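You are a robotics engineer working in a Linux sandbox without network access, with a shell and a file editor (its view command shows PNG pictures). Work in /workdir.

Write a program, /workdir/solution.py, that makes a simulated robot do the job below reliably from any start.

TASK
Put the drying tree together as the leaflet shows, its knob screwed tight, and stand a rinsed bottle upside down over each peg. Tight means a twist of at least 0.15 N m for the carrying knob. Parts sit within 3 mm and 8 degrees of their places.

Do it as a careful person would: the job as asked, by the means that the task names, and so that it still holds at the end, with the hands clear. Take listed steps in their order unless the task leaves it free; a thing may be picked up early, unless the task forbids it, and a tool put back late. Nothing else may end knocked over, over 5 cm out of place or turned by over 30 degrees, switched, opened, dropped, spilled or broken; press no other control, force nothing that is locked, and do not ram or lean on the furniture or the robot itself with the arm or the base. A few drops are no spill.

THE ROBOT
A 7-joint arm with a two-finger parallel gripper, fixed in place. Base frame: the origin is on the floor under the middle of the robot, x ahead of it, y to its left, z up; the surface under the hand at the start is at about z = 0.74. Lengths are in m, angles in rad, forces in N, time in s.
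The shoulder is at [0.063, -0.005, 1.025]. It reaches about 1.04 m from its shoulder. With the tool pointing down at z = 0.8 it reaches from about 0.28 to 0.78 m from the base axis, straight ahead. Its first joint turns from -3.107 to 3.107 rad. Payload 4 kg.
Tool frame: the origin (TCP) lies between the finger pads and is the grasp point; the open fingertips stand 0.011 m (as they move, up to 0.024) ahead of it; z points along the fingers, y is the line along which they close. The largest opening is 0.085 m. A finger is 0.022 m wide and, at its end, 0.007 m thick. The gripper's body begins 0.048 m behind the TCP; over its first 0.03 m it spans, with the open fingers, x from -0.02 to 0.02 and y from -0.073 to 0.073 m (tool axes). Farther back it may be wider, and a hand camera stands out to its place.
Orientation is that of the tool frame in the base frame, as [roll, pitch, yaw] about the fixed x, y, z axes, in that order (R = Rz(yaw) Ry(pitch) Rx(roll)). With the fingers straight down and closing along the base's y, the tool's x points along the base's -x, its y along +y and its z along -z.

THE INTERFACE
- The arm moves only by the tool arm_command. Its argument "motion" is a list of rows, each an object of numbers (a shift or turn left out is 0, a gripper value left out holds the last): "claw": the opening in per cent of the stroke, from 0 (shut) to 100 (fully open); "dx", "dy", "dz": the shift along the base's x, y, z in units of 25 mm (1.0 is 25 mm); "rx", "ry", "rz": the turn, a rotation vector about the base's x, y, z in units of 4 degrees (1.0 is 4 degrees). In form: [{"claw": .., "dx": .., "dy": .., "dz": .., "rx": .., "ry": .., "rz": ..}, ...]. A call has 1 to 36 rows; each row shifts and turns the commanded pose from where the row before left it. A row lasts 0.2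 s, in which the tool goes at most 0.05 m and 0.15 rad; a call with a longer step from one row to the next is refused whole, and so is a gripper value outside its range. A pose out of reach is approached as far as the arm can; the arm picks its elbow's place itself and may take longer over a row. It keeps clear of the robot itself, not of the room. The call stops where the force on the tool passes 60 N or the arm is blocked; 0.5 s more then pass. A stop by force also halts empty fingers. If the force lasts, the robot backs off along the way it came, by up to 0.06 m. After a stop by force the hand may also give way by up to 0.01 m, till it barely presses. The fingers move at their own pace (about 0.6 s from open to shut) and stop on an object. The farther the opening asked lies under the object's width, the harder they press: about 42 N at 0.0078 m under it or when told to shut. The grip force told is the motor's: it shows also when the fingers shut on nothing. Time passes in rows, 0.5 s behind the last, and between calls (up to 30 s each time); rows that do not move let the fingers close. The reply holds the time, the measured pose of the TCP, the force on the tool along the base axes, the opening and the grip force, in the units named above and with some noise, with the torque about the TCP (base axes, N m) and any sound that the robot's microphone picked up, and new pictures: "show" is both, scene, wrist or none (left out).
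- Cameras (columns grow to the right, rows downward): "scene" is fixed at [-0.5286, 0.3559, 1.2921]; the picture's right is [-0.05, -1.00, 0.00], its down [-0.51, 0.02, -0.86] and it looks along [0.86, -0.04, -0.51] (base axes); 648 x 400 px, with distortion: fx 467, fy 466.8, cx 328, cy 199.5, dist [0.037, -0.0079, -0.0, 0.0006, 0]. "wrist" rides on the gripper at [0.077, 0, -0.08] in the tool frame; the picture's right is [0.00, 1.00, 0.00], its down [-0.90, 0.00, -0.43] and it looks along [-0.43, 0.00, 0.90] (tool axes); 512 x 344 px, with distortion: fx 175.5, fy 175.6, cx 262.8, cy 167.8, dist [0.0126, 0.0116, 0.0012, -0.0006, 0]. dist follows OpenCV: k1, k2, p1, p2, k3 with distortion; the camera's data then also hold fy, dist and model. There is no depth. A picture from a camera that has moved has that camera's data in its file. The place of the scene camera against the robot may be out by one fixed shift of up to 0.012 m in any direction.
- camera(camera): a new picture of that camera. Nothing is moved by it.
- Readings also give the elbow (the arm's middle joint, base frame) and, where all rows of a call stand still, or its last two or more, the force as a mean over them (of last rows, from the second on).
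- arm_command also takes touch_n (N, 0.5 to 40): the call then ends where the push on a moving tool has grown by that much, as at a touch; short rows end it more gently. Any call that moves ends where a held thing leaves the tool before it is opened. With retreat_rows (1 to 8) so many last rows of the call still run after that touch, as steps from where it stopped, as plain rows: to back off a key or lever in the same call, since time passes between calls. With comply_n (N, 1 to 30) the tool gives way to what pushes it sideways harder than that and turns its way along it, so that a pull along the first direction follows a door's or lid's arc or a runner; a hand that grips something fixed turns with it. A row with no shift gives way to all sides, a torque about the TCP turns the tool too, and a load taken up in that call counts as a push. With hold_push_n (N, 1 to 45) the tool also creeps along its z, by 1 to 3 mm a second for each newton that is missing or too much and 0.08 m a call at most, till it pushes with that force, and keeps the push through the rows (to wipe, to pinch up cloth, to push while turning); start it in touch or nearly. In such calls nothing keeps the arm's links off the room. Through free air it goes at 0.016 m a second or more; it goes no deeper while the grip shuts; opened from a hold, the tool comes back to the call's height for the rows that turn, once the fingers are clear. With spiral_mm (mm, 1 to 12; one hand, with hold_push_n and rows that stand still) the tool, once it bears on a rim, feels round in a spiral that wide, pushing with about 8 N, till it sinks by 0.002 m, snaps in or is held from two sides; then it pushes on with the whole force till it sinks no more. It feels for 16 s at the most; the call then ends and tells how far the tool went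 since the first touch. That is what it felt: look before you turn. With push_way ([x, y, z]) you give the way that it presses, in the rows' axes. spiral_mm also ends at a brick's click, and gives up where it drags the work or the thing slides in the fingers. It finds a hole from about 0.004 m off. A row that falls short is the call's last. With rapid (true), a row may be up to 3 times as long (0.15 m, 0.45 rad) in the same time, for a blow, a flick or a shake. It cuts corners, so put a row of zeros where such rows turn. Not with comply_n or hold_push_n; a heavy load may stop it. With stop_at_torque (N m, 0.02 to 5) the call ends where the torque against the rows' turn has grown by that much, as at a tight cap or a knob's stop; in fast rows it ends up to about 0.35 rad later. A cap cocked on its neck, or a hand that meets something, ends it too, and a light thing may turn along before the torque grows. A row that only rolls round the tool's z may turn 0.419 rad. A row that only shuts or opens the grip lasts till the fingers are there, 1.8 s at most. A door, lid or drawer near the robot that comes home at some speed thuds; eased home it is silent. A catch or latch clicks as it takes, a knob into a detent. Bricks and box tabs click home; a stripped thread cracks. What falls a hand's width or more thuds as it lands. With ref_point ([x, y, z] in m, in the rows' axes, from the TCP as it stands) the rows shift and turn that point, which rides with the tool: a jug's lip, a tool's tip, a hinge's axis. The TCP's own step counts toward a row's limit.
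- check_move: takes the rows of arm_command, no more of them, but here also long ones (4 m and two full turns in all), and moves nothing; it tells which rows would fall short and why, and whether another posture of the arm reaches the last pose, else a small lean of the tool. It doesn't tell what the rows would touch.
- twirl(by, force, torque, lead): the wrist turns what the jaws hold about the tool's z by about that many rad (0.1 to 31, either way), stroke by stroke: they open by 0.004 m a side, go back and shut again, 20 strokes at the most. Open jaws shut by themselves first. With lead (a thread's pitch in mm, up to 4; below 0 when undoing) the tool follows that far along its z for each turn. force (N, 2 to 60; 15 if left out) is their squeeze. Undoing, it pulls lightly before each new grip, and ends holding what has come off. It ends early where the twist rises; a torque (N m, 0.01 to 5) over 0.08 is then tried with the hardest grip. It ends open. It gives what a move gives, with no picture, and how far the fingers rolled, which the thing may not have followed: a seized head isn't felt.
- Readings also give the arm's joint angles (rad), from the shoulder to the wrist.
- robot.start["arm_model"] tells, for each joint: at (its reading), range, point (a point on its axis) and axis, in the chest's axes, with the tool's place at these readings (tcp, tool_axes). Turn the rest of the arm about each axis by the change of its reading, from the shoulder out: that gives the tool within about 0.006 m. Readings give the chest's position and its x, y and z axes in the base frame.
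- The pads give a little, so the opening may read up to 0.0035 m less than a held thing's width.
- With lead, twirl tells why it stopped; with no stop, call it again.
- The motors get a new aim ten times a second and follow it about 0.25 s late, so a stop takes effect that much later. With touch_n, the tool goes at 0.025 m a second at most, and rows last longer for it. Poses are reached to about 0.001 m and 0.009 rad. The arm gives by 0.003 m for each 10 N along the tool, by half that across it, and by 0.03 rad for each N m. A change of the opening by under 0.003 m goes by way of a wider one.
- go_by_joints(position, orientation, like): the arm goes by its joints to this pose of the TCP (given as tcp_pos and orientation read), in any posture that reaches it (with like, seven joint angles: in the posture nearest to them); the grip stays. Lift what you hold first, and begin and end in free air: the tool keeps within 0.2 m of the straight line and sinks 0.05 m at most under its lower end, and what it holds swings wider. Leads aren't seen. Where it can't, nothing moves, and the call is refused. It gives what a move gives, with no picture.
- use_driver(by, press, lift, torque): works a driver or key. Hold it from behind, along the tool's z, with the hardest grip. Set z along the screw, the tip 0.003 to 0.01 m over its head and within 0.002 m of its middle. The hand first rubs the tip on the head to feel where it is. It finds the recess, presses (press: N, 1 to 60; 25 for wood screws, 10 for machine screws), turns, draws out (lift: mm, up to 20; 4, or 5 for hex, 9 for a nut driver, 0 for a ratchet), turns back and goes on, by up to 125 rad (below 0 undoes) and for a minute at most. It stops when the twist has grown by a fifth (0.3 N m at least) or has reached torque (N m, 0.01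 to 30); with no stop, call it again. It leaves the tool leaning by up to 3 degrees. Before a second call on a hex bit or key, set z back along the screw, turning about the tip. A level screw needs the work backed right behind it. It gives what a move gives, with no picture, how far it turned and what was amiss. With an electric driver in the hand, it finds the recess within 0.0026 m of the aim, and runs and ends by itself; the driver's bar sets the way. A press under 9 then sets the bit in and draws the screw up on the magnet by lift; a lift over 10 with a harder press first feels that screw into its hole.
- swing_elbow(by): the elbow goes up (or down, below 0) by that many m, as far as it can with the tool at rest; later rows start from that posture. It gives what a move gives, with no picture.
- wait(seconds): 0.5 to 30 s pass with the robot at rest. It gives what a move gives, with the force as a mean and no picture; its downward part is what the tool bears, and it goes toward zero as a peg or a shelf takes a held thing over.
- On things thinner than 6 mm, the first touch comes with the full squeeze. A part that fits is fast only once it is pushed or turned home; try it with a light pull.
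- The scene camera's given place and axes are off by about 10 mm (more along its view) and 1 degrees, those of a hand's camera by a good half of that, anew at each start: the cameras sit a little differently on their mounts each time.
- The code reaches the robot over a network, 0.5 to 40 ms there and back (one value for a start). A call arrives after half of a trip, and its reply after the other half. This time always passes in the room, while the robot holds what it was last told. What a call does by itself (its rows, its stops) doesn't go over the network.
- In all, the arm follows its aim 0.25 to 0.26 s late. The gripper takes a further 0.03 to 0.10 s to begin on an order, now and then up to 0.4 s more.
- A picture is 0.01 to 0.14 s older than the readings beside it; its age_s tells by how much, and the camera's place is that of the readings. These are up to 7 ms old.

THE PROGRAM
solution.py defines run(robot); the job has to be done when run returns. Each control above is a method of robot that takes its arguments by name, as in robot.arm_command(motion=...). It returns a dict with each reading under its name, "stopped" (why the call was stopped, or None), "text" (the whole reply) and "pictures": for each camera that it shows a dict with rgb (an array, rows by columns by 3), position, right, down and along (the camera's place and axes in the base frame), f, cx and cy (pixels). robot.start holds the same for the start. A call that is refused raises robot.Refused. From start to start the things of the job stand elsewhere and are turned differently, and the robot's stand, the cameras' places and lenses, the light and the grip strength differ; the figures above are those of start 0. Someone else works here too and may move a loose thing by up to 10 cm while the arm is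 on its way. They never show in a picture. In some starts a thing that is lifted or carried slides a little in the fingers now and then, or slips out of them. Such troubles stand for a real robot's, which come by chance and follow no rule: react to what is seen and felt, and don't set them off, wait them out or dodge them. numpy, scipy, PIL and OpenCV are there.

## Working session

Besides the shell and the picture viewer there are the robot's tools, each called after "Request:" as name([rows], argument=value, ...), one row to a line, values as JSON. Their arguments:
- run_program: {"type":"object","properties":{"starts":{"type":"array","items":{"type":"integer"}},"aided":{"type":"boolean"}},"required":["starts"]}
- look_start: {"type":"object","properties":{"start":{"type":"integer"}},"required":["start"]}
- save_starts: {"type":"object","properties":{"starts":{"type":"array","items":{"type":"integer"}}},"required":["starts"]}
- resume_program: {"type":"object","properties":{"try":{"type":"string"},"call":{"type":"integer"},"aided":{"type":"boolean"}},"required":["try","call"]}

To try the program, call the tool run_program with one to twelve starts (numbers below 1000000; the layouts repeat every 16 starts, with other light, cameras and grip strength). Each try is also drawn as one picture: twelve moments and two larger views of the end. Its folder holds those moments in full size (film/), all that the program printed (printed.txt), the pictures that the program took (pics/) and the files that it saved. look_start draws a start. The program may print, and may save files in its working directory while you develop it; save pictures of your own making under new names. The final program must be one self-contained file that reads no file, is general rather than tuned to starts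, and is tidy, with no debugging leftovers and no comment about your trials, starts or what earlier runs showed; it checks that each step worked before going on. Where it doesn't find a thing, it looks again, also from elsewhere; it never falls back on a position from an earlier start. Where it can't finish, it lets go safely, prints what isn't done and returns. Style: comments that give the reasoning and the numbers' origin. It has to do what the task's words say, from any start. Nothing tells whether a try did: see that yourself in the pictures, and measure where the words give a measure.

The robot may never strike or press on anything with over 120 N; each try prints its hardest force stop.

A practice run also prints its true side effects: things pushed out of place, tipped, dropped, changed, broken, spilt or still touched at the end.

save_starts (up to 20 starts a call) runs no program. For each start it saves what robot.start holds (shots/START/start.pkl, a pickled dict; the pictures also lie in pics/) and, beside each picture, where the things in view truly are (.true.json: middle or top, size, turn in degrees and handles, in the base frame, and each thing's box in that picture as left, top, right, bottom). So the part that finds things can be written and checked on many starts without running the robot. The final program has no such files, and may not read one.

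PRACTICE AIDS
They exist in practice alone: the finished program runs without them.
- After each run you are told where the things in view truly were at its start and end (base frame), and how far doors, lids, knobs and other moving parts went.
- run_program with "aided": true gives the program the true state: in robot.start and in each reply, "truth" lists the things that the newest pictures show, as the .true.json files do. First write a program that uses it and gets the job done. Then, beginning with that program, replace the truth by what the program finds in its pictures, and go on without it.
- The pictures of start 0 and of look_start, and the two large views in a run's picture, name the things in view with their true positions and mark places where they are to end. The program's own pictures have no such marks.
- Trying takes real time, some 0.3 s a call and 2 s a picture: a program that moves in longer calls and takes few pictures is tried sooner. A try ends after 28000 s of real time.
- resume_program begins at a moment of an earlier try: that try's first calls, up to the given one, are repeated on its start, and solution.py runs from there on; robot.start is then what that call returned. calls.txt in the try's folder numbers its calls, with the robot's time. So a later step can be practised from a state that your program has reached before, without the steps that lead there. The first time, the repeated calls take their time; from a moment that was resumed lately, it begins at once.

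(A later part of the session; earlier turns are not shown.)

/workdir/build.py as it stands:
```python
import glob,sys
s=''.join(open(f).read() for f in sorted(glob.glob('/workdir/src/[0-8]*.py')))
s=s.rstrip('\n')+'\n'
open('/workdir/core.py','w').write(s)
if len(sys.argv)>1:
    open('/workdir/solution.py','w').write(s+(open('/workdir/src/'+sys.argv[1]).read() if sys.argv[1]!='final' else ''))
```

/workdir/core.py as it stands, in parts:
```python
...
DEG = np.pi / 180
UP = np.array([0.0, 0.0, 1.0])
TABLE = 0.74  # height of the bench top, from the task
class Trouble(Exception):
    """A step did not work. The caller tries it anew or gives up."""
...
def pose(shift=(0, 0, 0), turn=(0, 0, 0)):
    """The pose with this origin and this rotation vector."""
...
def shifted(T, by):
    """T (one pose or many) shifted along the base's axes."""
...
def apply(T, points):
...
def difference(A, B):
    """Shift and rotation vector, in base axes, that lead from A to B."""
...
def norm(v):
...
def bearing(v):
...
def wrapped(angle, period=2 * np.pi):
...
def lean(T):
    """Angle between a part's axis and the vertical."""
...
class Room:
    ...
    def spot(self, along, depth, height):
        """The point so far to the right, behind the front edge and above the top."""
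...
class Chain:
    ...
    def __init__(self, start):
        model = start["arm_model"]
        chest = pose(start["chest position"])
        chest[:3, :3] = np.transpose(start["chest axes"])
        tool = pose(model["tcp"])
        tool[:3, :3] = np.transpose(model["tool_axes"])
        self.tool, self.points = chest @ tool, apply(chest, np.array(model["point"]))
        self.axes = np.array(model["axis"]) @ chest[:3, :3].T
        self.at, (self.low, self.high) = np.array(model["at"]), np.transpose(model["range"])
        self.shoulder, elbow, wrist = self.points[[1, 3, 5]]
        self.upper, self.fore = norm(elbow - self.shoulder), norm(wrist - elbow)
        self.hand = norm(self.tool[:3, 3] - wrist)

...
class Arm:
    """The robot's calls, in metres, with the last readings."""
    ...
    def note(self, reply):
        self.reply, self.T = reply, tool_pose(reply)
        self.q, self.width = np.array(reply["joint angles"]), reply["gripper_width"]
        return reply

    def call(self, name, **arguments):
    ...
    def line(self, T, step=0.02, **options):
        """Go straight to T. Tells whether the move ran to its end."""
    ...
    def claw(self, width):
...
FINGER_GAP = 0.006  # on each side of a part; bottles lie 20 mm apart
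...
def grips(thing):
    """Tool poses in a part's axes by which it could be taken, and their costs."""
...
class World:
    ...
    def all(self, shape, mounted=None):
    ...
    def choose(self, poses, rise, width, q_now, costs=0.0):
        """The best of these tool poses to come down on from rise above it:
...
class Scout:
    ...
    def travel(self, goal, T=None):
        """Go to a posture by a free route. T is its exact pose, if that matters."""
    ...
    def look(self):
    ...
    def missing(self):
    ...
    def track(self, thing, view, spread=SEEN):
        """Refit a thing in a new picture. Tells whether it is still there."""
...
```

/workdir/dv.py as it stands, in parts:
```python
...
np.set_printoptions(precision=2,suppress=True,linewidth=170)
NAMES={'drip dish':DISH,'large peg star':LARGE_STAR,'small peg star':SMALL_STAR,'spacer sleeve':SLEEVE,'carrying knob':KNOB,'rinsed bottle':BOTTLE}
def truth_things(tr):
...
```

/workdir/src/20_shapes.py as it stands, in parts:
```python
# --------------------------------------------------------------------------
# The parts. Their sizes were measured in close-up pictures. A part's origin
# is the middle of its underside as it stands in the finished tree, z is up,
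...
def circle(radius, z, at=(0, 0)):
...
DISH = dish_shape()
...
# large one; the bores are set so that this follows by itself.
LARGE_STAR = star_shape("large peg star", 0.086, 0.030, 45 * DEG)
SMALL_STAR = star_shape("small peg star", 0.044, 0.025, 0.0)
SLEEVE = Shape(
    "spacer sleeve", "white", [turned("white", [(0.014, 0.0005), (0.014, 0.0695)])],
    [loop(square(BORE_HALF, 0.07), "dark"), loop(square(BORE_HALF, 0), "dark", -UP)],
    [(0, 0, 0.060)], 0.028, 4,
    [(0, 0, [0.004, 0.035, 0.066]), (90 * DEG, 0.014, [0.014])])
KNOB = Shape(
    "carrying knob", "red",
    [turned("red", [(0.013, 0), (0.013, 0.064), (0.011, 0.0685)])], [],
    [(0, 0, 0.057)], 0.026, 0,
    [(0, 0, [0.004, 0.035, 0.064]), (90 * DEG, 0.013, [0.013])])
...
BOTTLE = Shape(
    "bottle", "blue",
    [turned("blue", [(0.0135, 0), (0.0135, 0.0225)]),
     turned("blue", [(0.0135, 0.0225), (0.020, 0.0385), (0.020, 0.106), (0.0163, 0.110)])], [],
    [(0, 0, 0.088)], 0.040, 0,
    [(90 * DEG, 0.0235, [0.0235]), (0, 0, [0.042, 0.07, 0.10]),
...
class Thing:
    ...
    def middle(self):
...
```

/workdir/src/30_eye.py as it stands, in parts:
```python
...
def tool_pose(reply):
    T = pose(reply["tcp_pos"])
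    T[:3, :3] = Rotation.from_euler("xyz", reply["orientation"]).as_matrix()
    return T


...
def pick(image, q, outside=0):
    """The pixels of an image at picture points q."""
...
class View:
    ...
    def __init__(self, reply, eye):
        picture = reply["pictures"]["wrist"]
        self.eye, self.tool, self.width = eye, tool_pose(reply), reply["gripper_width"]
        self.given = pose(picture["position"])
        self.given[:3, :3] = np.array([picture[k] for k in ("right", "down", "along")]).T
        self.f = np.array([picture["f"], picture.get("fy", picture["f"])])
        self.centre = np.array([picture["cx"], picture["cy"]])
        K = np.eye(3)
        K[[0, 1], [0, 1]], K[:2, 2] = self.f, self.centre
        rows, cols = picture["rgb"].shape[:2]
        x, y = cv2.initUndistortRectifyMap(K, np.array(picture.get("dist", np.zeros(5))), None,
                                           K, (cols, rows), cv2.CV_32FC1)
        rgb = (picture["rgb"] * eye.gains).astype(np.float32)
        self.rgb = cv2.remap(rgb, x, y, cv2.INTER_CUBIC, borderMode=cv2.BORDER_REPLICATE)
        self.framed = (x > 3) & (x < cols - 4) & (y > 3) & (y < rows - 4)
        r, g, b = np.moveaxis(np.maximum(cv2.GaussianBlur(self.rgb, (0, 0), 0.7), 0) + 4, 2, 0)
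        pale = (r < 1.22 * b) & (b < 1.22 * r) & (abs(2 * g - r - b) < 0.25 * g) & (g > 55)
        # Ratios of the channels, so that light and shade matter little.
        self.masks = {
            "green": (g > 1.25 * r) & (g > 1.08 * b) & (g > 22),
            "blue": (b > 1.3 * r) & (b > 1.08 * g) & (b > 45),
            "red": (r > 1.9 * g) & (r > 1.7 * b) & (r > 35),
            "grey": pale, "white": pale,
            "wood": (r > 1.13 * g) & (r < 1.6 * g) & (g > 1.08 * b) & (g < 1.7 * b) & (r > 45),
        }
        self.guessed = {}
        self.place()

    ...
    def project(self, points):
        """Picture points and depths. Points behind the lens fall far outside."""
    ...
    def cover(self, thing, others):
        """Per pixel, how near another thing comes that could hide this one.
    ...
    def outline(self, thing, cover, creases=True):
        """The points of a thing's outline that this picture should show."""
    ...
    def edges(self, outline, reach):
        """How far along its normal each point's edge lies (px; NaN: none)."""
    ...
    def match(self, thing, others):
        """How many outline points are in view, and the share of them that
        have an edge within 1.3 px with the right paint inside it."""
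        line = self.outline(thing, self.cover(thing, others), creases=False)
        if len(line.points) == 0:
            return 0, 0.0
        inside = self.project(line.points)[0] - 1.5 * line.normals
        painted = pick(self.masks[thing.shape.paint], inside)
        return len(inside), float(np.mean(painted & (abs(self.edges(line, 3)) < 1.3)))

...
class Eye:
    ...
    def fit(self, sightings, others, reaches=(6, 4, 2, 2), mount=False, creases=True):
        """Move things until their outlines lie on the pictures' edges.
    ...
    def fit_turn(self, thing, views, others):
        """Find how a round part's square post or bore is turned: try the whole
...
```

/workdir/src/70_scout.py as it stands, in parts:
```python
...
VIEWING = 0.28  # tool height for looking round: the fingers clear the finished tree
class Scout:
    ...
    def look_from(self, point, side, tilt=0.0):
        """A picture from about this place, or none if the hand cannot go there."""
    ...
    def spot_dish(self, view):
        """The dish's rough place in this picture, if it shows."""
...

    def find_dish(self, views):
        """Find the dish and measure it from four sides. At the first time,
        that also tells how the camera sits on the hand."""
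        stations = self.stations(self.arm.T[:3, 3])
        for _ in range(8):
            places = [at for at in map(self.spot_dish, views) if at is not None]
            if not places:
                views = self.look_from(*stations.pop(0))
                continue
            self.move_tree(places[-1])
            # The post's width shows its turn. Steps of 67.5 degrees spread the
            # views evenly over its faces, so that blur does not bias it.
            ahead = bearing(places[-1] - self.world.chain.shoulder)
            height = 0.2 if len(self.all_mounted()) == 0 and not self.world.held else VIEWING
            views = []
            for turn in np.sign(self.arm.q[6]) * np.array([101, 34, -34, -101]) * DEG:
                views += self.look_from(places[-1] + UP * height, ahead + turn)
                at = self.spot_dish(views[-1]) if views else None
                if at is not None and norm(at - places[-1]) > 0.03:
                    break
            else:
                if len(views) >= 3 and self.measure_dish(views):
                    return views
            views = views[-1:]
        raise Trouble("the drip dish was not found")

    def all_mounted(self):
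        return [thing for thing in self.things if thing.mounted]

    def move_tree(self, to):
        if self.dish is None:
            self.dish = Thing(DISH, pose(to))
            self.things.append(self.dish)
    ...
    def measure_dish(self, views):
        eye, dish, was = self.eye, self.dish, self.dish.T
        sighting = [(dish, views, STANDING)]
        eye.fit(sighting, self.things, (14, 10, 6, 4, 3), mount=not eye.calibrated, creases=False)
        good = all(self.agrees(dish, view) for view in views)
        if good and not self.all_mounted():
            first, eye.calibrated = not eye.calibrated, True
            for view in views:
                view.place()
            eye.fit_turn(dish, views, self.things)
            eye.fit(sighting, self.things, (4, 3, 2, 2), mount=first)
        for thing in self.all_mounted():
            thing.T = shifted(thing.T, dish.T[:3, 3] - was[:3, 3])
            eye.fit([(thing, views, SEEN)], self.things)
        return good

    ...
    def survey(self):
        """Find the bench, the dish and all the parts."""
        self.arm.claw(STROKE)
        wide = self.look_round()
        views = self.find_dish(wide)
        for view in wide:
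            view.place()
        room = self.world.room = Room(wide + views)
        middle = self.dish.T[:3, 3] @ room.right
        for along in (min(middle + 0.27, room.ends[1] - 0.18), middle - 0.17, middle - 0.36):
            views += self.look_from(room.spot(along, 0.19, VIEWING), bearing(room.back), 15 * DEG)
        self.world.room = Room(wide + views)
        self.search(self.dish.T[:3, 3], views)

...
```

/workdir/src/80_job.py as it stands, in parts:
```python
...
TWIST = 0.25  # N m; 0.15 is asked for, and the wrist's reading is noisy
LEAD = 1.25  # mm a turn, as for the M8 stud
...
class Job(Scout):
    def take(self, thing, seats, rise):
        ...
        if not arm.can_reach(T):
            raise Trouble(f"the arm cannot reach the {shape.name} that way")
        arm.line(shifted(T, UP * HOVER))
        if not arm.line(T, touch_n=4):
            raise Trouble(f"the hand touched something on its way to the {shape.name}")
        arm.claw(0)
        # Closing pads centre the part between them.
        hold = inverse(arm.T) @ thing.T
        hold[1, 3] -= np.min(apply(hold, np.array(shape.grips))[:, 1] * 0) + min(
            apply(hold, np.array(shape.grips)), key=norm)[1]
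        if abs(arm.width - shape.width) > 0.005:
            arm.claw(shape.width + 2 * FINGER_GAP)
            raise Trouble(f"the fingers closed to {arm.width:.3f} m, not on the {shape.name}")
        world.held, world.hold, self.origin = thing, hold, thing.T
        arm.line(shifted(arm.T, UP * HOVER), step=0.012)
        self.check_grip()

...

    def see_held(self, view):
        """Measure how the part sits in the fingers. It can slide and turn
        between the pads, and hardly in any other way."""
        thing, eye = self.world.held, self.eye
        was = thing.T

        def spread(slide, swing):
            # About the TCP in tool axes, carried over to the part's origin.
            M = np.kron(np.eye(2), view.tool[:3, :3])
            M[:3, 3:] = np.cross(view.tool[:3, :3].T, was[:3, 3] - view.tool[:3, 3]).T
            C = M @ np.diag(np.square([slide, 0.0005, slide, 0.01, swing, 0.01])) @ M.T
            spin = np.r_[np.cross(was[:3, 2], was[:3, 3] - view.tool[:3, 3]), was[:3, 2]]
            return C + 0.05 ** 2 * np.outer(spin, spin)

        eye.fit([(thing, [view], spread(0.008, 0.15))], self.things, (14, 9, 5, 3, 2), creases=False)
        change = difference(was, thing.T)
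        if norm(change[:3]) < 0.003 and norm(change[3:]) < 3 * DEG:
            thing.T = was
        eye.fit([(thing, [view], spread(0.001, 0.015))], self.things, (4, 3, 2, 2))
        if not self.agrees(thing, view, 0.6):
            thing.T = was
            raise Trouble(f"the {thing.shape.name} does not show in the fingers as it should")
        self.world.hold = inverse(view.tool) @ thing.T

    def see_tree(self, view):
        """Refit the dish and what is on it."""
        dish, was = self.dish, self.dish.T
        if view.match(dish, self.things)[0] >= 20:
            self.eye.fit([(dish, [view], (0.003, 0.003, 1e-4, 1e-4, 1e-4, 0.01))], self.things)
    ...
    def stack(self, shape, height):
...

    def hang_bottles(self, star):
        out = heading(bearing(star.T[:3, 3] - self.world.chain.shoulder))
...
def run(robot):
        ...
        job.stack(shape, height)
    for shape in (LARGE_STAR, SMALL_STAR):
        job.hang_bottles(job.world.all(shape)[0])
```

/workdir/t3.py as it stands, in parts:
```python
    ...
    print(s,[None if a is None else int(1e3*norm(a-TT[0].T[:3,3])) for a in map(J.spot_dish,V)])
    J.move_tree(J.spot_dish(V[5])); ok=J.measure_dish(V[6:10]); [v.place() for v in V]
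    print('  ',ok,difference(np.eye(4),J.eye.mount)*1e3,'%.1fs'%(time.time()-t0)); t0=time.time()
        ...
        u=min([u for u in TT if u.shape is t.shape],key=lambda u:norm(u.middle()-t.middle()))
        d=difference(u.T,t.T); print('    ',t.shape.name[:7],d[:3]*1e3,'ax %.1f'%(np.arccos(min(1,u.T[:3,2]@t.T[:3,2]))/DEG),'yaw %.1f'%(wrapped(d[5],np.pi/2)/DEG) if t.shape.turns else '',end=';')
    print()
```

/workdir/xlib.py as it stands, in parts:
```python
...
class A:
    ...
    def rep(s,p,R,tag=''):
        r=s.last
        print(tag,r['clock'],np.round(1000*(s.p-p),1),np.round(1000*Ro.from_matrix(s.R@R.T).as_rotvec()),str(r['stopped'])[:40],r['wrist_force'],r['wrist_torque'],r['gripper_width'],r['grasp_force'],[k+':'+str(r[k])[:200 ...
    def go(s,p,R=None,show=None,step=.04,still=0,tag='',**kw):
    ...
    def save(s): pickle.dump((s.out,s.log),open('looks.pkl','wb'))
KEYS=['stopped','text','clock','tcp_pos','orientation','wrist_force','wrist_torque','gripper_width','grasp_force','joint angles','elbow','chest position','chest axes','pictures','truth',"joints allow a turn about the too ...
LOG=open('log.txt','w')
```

View /workdir/v/m1.png

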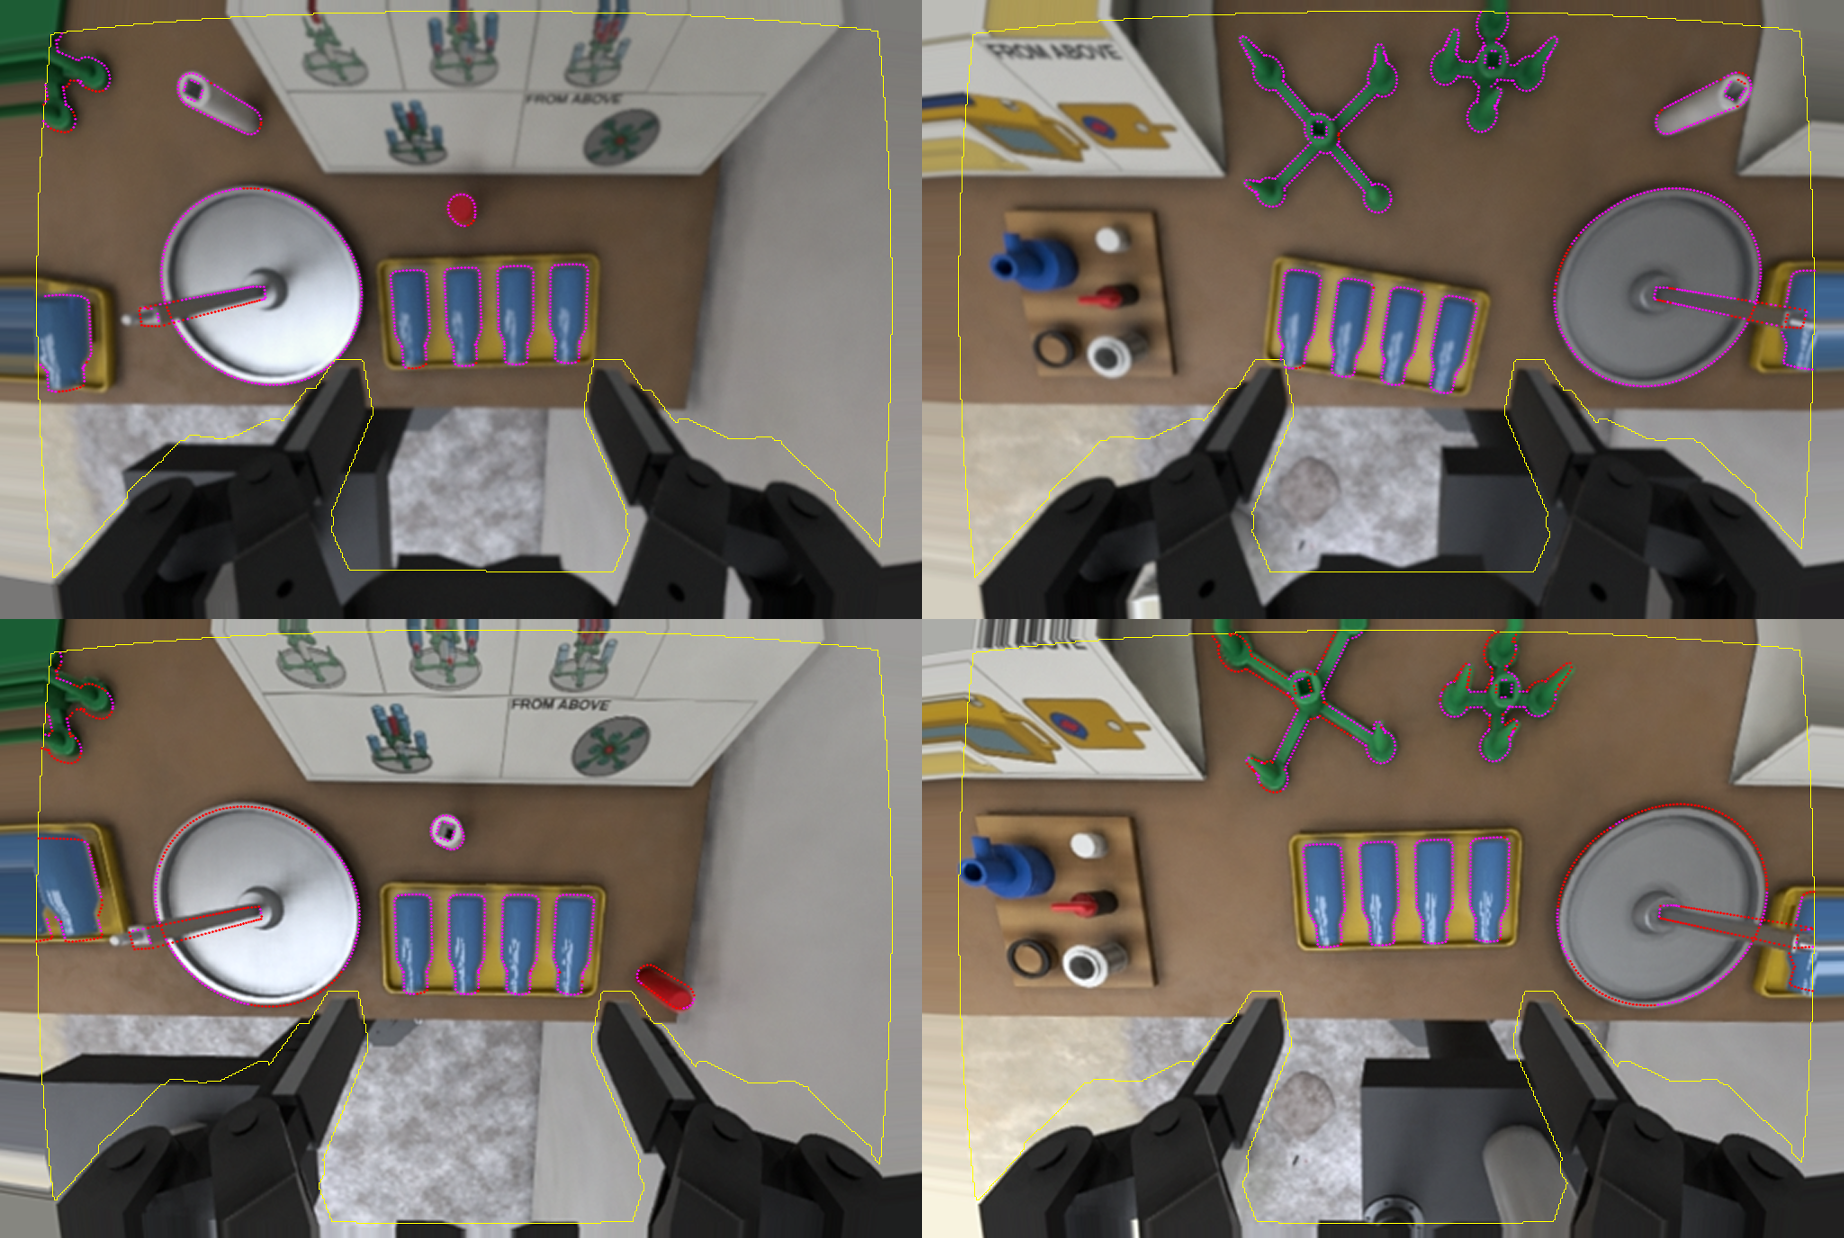

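```bash
cd /workdir && python3 - <<'E'
p='/workdir/src/30_eye.py'; s=open(p).read()
s=s.replace('''        inside = self.project(line.points)[0] - 1.5 * line.normals
        painted = pick(self.masks[thing.shape.paint], inside)
        return len(inside), float''','''        at, mask = self.project(line.points)[0], self.masks[thing.shape.paint]
        painted = pick(mask, at - 1.5 * line.normals) | pick(mask, at - 3 * line.normals)
        return len(at), float''')
open(p,'w').write(s)
p='/workdir/src/70_scout.py'; s=open(p).read()
a=s.index("    def find_dish("); b=s.index("    def all_mounted(")
s=s[:a]+'''    def find_dish(self, views):
        """Find the dish and measure it from several sides. The first time,
        that also tells how the camera sits on the hand."""
        room, stations = self.world.room, self.stations(self.arm.T[:3, 3])
        for _ in range(8):
            places = [at for at in map(self.spot_dish, views) if at is not None]
            if not places:
                views = self.look_from(*stations.pop(0))
                continue
            place, ahead = places[-1], bearing(room.back)
            self.move_tree(place)
            # The post's width shows its turn. Steps of 67.5 degrees spread the
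            # views evenly over its faces, so that blur does not bias it.
            height = VIEWING if self.all_mounted() or self.world.held else 0.2
            sense = np.sign(self.arm.q[6])
            poses = [(place + UP * height, ahead + sense * turn * DEG) for turn in (101, 34, -34, -101)]
            if not self.eye.calibrated:  # the camera's own turn shows only from off the post's axis
                poses += [(place + UP * VIEWING + 0.04 * room.back + along * room.right, ahead, 15 * DEG)
                          for along in (0.2, -0.17)]
            views = []
            for station in poses:
                views += self.look_from(*station)
                at = self.spot_dish(views[-1]) if views else None
                if at is not None and norm(at - place) > 0.03:
                    break
            else:
                if len(views) >= 3 and self.measure_dish(views):
                    return views
            views = views[-1:]
        raise Trouble("the drip dish was not found")

'''+s[b:]
s=s.replace('''            eye.fit_turn(dish, views, self.things)
            eye.fit(sighting, self.things, (4, 3, 2, 2), mount=first)''','''            eye.fit_turn(dish, views[:4], self.things)
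            eye.fit(sighting, self.things, (4, 3, 2, 2), mount=first)''')
s=s.replace('''        for along in (min(middle + 0.27, room.ends[1] - 0.18), middle - 0.17, middle - 0.36):
            views += self.look_from(room.spot(along, 0.19, VIEWING), bearing(room.back), 15 * DEG)
''','''        for along in (middle - 0.36, room.ends[1] - 0.16):
            views += self.look_from(room.spot(along, 0.19, VIEWING), bearing(room.back), 15 * DEG)
''')
open(p,'w').write(s)
E
python3 build.py; sed -i 's/measure_dish(V\[6:10\])/measure_dish(V[6:12])/' t3.py; python3 t3.py
```

```text
0 [6, 10, 5, 6, 7, 4, 6, 5, 3, 4, 0, 9]
   True [-2.08  0.13  2.87 -2.88 -7.76 -1.36] 0.9s
   missing ['bottle'] 12.6s
     drip di [-0.08 -0.78  0.01] ax 0.0 yaw 0.2;     large p [-0.07  0.31  0.  ] ax 0.0 yaw -0.2;     small p [ 0.12 -0.62  0.05] ax 0.0 yaw -0.1;     bottle [-0.08 -0.07 -0.34] ax 0.9 ;     bottle [-1.04 -0.74  0.22] ax 0.7 ;     bottle [-0.83 -0.46 -0.05] ax 0.9 ;     bottle [-0.34 -0.17 -0.36] ax 0.4 ;     bottle [-0.6  -0.07  0.73] ax 0.4 ;     bottle [-0.18 -0.07  0.03] ax 1.1 ;     carryin [ 0.   -0.8   0.01] ax 0.0 ;     spacer  [ 0.36 -0.29  0.01] ax 0.0 yaw -33.0;
2 [4, 4, 4, 2, 2, 3, 3, 2, 2, 0, 3, 1]
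   True [-0.02  2.67 -4.35 -0.31 -2.89  0.13] 0.9s
   missing ['bottle'] 11.9s
     drip di [-0.55 -0.45  0.  ] ax 0.0 yaw 1.0;     large p [ 0.04 -0.17  0.  ] ax 0.0 yaw 0.1;     small p [ 0.04 -0.3  -0.  ] ax 0.0 yaw -0.2;     bottle [-0.5  -0.53 -0.16] ax 0.6 ;     bottle [-0.18 -0.6  -0.18] ax 0.6 ;     bottle [ 0.39 -0.04  0.58] ax 0.4 ;     bottle [ 0.28 -0.07 -0.16] ax 0.4 ;     bottle [ 0.35 -0.03  0.3 ] ax 1.2 ;     carryin [ 0.64 -0.64  0.01] ax 0.0 ;     spacer  [-0.24 -0.46  0.01] ax 0.0 yaw 7.0;
5 [6, None, 4, None, 8, 4, 6, 3, 5, 1, 2, 5]
   True [-0.87 -1.17 -2.82 -2.63 -2.5  -5.61] 0.9s
   missing ['bottle'] 11.9s
     drip di [ 0.23 -0.04  0.02] ax 0.0 yaw -0.3;     large p [0.06 0.94 0.  ] ax 0.0 yaw 0.3;     small p [ 0.01  0.1  -0.01] ax 0.0 yaw -0.0;     bottle [-0.49  1.21 -1.81] ax 0.9 ;     bottle [-0.05  0.04 -0.94] ax 0.3 ;     bottle [-0.88  0.27 -0.42] ax 0.4 ;     bottle [-0.87  0.35 -1.09] ax 0.3 ;     bottle [-0.77  0.19 -0.64] ax 0.8 ;     bottle [-0.44  1.25 -1.98] ax 1.0 ;     carryin [-0.01  0.28  0.  ] ax 0.0 ;     spacer  [-0.32  0.58  0.  ] ax 0.0 yaw 25.0;
9 [5, 4, 7, 9, 14, 7, 6, 7, 7, 8, 6, 7]
   True [ 0.63  0.99 -5.6  11.51 -3.8   2.81] 0.9s
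   missing [] 12.9s
     drip di [-0.06 -0.11 -0.01] ax 0.0 yaw 0.0;     large p [-0.53  0.8   0.02] ax 0.0 yaw -0.4;     small p [-0.4   0.15  0.05] ax 0.0 yaw -0.2;     bottle [-0.83 -0.43 -0.13] ax 0.4 ;     bottle [-0.86  0.38 -0.29] ax 0.2 ;     bottle [-1.07 -0.14 -0.5 ] ax 3.0 ;     bottle [-1.11  1.17 -0.29] ax 0.4 ;     bottle [-0.75  0.29 -0.22] ax 0.8 ;     bottle [-0.91  0.23 -0.52] ax 0.8 ;     bottle [-0.95 -0.37 -0.73] ax 0.8 ;     bottle [-1.12  0.5   1.  ] ax 4.5 ;     carryin [-0.14 -0.43  0.02] ax 0.0 ;     spacer  [0.12 0.17 0.01] ax 0.0 yaw 39.0;
13 [13, 12, 6, 7, 12, 10, 8, 9, 8, 6, 5, 8]
   True [ 6.52 -4.13 -8.08  1.62 -4.34  3.95] 1.0s
   missing ['bottle'] 13.8s
     drip di [ 0.75 -0.59  0.01] ax 0.0 yaw -0.4;     large p [1.   0.73 0.04] ax 0.0 yaw 0.2;     small p [ 0.8  -0.08  0.04] ax 0.0 yaw 0.2;     bottle [-0.03  0.25 -0.33] ax 0.6 ;     bottle [-0.09 -0.1   0.04] ax 0.3 ;     bottle [-0.09 -0.25  0.09] ax 0.3 ;     bottle [ 0.37  0.83 -0.92] ax 1.0 ;     bottle [ 0.01 -0.42  0.48] ax 0.3 ;     bottle [-0.09 -0.38 -0.13] ax 0.3 ;     carryin [ 0.16 -2.29  0.01] ax 0.0 ;     spacer  [-0.01  0.03  0.01] ax 0.0 yaw -8.0;
15 [8, 0, 4, 2, None, 3, 2, 7, 4, 6, 3, 11]
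   True [ -2.92  -4.45   3.01  -6.26   2.18 -13.25] 0.9s
   missing ['bottle'] 12.0s
     drip di [ 0.26 -0.42  0.01] ax 0.0 yaw 1.0;     large p [0.89 0.32 0.06] ax 0.0 yaw -0.2;     small p [ 0.45 -0.14  0.04] ax 0.0 yaw 0.0;     bottle [-0.3   0.6  -0.82] ax 0.5 ;     bottle [-0.1  -0.47 -0.46] ax 0.4 ;     bottle [-0.18  0.77 -1.  ] ax 0.4 ;     bottle [ 0.06 -0.36 -0.27] ax 0.7 ;     bottle [-0.09  0.78 -0.77] ax 1.1 ;     bottle [ 0.01 -0.46  0.34] ax 2.1 ;     bottle [ 0.14 -0.18 -0.14] ax 0.5 ;     carryin [-0.94 -1.96  0.01] ax 0.0 ;     spacer  [ 0.36 -0.54  0.02] ax 0.0 yaw 18.0;
```

```bash
cd /workdir && python3 - <<'E'
p='/workdir/src/80_job.py'; s=open(p).read()
s=s.replace('''        hold[1, 3] -= np.min(apply(hold, np.array(shape.grips))[:, 1] * 0) + min(
            apply(hold, np.array(shape.grips)), key=norm)[1]
''','''        hold[1, 3] -= min(apply(hold, np.array(shape.grips)), key=norm)[1]
''')
s=s.replace('''    def hang_bottles(''','''    def tighten(self):
        arm, world = self.arm, self.world
        knob = world.all(KNOB)[0]
        poses, costs = grips(knob)
        poses = (knob.T @ poses)[costs == 0]
        width = KNOB.width + 2 * FINGER_GAP
        i, q = world.choose(poses, 0.04, width, arm.q)
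        self.travel(q, shifted(poses[i], UP * 0.04))
        view = self.look()
        self.see_tree(view)
        self.track(knob, view)
        arm.line(poses[i], touch_n=4)
        for _ in range(6):
            reply = arm.call("twirl", by=31, force=20, torque=TWIST, lead=LEAD)
            if reply["stopped"]:
                break
        arm.claw(width)
        arm.line(shifted(arm.T, UP * 0.06))
        knob.T = self.dish.T @ pose(UP * 0.147)

    def hang_bottles(''')
s=s.replace('''    for shape in (LARGE_STAR, SMALL_STAR):
        job.hang''','''    job.stack(KNOB, 0.154)
    job.tighten()
    for shape in (LARGE_STAR, SMALL_STAR):
        job.hang''')
open(p,'w').write(s)
E
cat > src/x_dev.py <<'E'

# ---------------- development only ----------------
import pickle as _pk, time as _tm, builtins as _b, os as _os, traceback as _tb
np.set_printoptions(precision=1,suppress=True,linewidth=200)
_LOG=open('log.txt','w'); _S={'n':0,'t0':_tm.time(),'truth':[],'job':None}
_NAMES={'drip dish':DISH,'large peg star':LARGE_STAR,'small peg star':SMALL_STAR,'spacer sleeve':SLEEVE,'carrying knob':KNOB,'rinsed bottle':BOTTLE}
_MID={'drip dish':.081,'large peg star':.031,'small peg star':.031,'spacer sleeve':.035,'carrying knob':.034,'bottle':.055}
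def _log(*a): _b.print(*a,file=_LOG,flush=True)
def print(*a): _log('PRINT',*a); _b.print('[%d]'%_S['n'],*a)
_KEYS={'stopped','text','clock','tcp_pos','orientation','wrist_force','wrist_torque','gripper_width','grasp_force','joint angles','elbow','chest position','chest axes','pictures','truth',"joints allow a turn about the tool's z of",'mean force'}
_call=Arm.call
def _c(self,name,**k):
    T0=self.T
    try: r=_call(self,name,**k)
    except Trouble as e: _log('   REFUSED',name,e,k.get('like')); raise
    _S['n']+=1
    if 'truth' in r: _S['truth']=r['truth']
    m=k.get('motion',[{}])
    _log('  %d'%_S['n'],'%.0fs'%r['clock'],name[:5],'claw%.0f'%m[0]['claw'] if 'claw' in m[0] else '','pic' if 'show' in k else '','touch' if 'touch_n' in k else '','d',difference(T0,self.T)[:3]*1e3,'z%.1f'%((self.T[2,3]-TABLE)*1e3),'F',r['wrist_force'],'w%.1f'%(r['gripper_width']*1e3),r['stopped'] or '',*[f'{a}:{str(r[a])[:120]}' for a in r if a not in _KEYS])
    return r
Arm.call=_c
def _err(t):
    c=apply(t.T,UP*_MID[t.shape.name]); L=[u for u in _S['truth'] if _NAMES.get(u['name']) is t.shape]
    if not L: return t.shape.name[:6]+' -'
    u=min(L,key=lambda u:norm(c-u['centre']))
    return '%s %s lean %.1f/%s%s'%(t.shape.name[:6],(c-u['centre'])*1e3,lean(t.T)/DEG,u['tilt'],' yaw %.1f'%(wrapped(bearing(t.T[:3,0])-u['yaw']*DEG,np.pi/2)/DEG) if t.shape.turns else '')
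def _draw(view,things,name):
    k=2; im=cv2.resize(np.clip(view.rgb,0,255).astype(np.uint8),None,fx=k,fy=k,interpolation=cv2.INTER_CUBIC).copy()
    cs,_=cv2.findContours(cv2.resize(view.open.astype(np.uint8),None,fx=k,fy=k),cv2.RETR_LIST,cv2.CHAIN_APPROX_SIMPLE); cv2.drawContours(im,cs,-1,(255,255,0),1)
    for t in things:
        l=view.outline(t,view.cover(t,things))
        if not len(l.points): continue
        for q,m in zip(view.project(l.points)[0],view.edges(l,3)):
            cv2.circle(im,tuple(((q+.5)*k*8-4).astype(int)),6,(255,0,255) if abs(m)<1.3 else (255,0,0),-1,cv2.LINE_AA,3)
    cv2.putText(im,name,(40,30),0,.8,(0,255,255),2)
    cv2.imwrite('ov_%s.jpg'%name,im[:,:,::-1])
def _wrap(cls,name,after=None,before=None):
    f=getattr(cls,name,None)
    if f is None: return
    def g(self,*a,**k):
        if before: before(self,*a,**k)
        try: return f(self,*a,**k)
        finally:
            if after:
                try: after(self,*a,**k)
                except Exception: _log(_tb.format_exc())
    setattr(cls,name,g)
def _state(self,view,tag):
    _pk.dump(dict(reply=self.arm.reply,mount=self.eye.mount,gains=self.eye.gains,things=[(t.shape.name,t.T,t.mounted,t is self.world.held) for t in self.things],hold=self.world.hold,room=self.world.room.__dict__),open('st_%03d_%s.pkl'%(_S['n'],tag),'wb'))
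def _a_track(self,t,v,*a,**k): _log('  TRACK',_err(t),'%d/%.2f'%v.match(t,self.things)); _draw(v,self.things,'%03d_track'%_S['n'])
def _b_held(self,v): _S['hold']=self.world.hold; _state(self,v,'held')
def _a_held(self,v):
    t=self.world.held
    if t: _log('  HELD',_err(t),'%d/%.2f'%v.match(t,self.things),'change',difference(_S['hold'],self.world.hold)*[1e3,1e3,1e3,57,57,57])
    _draw(v,self.things,'%03d_held'%_S['n'])
def _a_tree(self,v): _log('  TREE',_err(self.dish),'%d/%.2f'%v.match(self.dish,self.things),*[_err(t) for t in self.things if t.mounted and t.shape.paint=='green']); _draw(v,self.things,'%03d_held'%_S['n'])
_wrap(Job,'track',_a_track); _wrap(Job,'see_held',_a_held,_b_held); _wrap(Job,'see_tree',_a_tree)
_wrap(Job,'survey',lambda s:_log('SURVEY missing',[m.name for m in s.missing()],difference(np.eye(4),s.eye.mount)*1e3))
_wrap(Job,'search',lambda s,*a,**k:_log('SEARCH missing',[m.name for m in s.missing()]))
_wrap(Job,'take',None,lambda s,t,*a:_log('TAKE',t.shape.name,t.middle()*1e3,'real %.0fs'%(_tm.time()-_S['t0'])))
_wrap(Job,'put',None,lambda s,*a:_log('PUT slant %.0f camz %.2f'%(180-lean(s.world.hold)/DEG,s.world.hold[0,2])))
_wrap(Job,'tighten',None,lambda s,*a:_log('TIGHTEN'))
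E
python3 build.py x_dev.py
```

```text
(no output)
```

Request:
run_program(starts=[0], aided=true)

```text
start 0: the program crashed; ended at 612 s after 236 calls; force stops 0; side effects: dt bottle is still touched; picture: runs/009_start0/film.png
truly, at the start (base frame, m): drip dish middle [0.311, 0.361, 0.821], turned -45.0 degrees; large peg star middle [0.203, 0.646, 0.771], turned -65.0 degrees; spacer sleeve middle [0.593, 0.169, 0.775], turned 123.0 degrees; small peg star middle [0.437, 0.526, 0.771], turned -61.0 degrees; rinsed bottle middle [-0.031, 0.601, 0.764], turned -46.0 degrees; rinsed bottle middle [0.011, 0.558, 0.764], turned -46.0 degrees; rinsed bottle middle [0.052, 0.515, 0.764], turned -46.0 degrees; rinsed bottle middle [0.094, 0.472, 0.764], turned -46.0 degrees; rinsed bottle middle [0.408, 0.157, 0.764], turned -36.0 degrees; rinsed bottle middle [0.457, 0.122, 0.764], turned -36.0 degrees; rinsed bottle middle [0.505, 0.086, 0.764], turned -36.0 degrees; rinsed bottle middle [0.553, 0.05, 0.764], turned -36.0 degrees; carrying knob middle [0.527, 0.267, 0.774], turned -148.0 degrees; drying tree leaflet middle [0.669, 0.308, 0.873], turned -45.0 degrees; bottle tray middle [0.481, 0.104, 0.747], turned -36.0 degrees
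truly, at the end (base frame, m): drip dish middle [0.311, 0.361, 0.821], turned -45.0 degrees; large peg star middle [0.312, 0.361, 0.793], turned -45.0 degrees; spacer sleeve middle [0.311, 0.361, 0.827], turned 135.0 degrees; small peg star middle [0.311, 0.361, 0.893], turned -45.0 degrees; rinsed bottle middle [-0.031, 0.601, 0.764], turned -46.0 degrees; rinsed bottle middle [0.011, 0.558, 0.764], turned -46.0 degrees; rinsed bottle middle [0.052, 0.515, 0.764], turned -46.0 degrees; rinsed bottle middle [0.094, 0.472, 0.764], turned -46.0 degrees; rinsed bottle middle [0.314, 0.274, 0.825], turned 78.0 degrees; rinsed bottle middle [0.308, 0.447, 0.825], turned -119.0 degrees; rinsed bottle middle [0.225, 0.36, 0.893], turned -102.0 degrees; rinsed bottle middle [0.553, 0.05, 0.764], turned -36.0 degrees; carrying knob middle [0.311, 0.361, 0.921], turned -121.0 degrees; bottle tray middle [0.031, 0.537, 0.747], turned -46.0 degrees; bottle tray middle [0.481, 0.104, 0.747], turned -36.0 degrees
[59] Trying again: the spacer sleeve does not show in the fingers as it should
[69] Trying again: the spacer sleeve caught 72 mm over its seat
[181] Trying again: go_by_joints was refused: it found no way there; nothing moved
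[189] Trying again: the bottle does not show in the fingers as it should
[197] Trying again: the bottle caught 56 mm over its seat
[202] Trying again: the bottle does not show in the fingers as it should
[208] Trying again: the bottle does not show in the fingers as it should
[215] Trying again: the bottle does not show in the fingers as it should
[222] Trying again: the bottle caught 56 mm over its seat
[228] Trying again: the bottle does not show in the fingers as it should
Traceback (most recent call last):
  File "solution.py", line 1376, in run
    job.hang_bottles(job.world.all(shape)[0])
    ~~~~~~~~~~~~~~~~^^^^^^^^^^^^^^^^^^^^^^^^^
  File "solution.py", line 1365, in hang_bottles
    self.mount(BOTTLE, lambda: upright(star.T @ peg), PEG_TOP - DISC_TOP)
    ~~~~~~~~~~^^^^^^^^^^^^^^^^^^^^^^^^^^^^^^^^^^^^^^^^^^^^^^^^^^^^^^^^^^^
  File "solution.py", line 1325, in mount
    raise Trouble(f"a {shape.name} could not be put on")
<run_path>.Trouble: a bottle could not be put on
```

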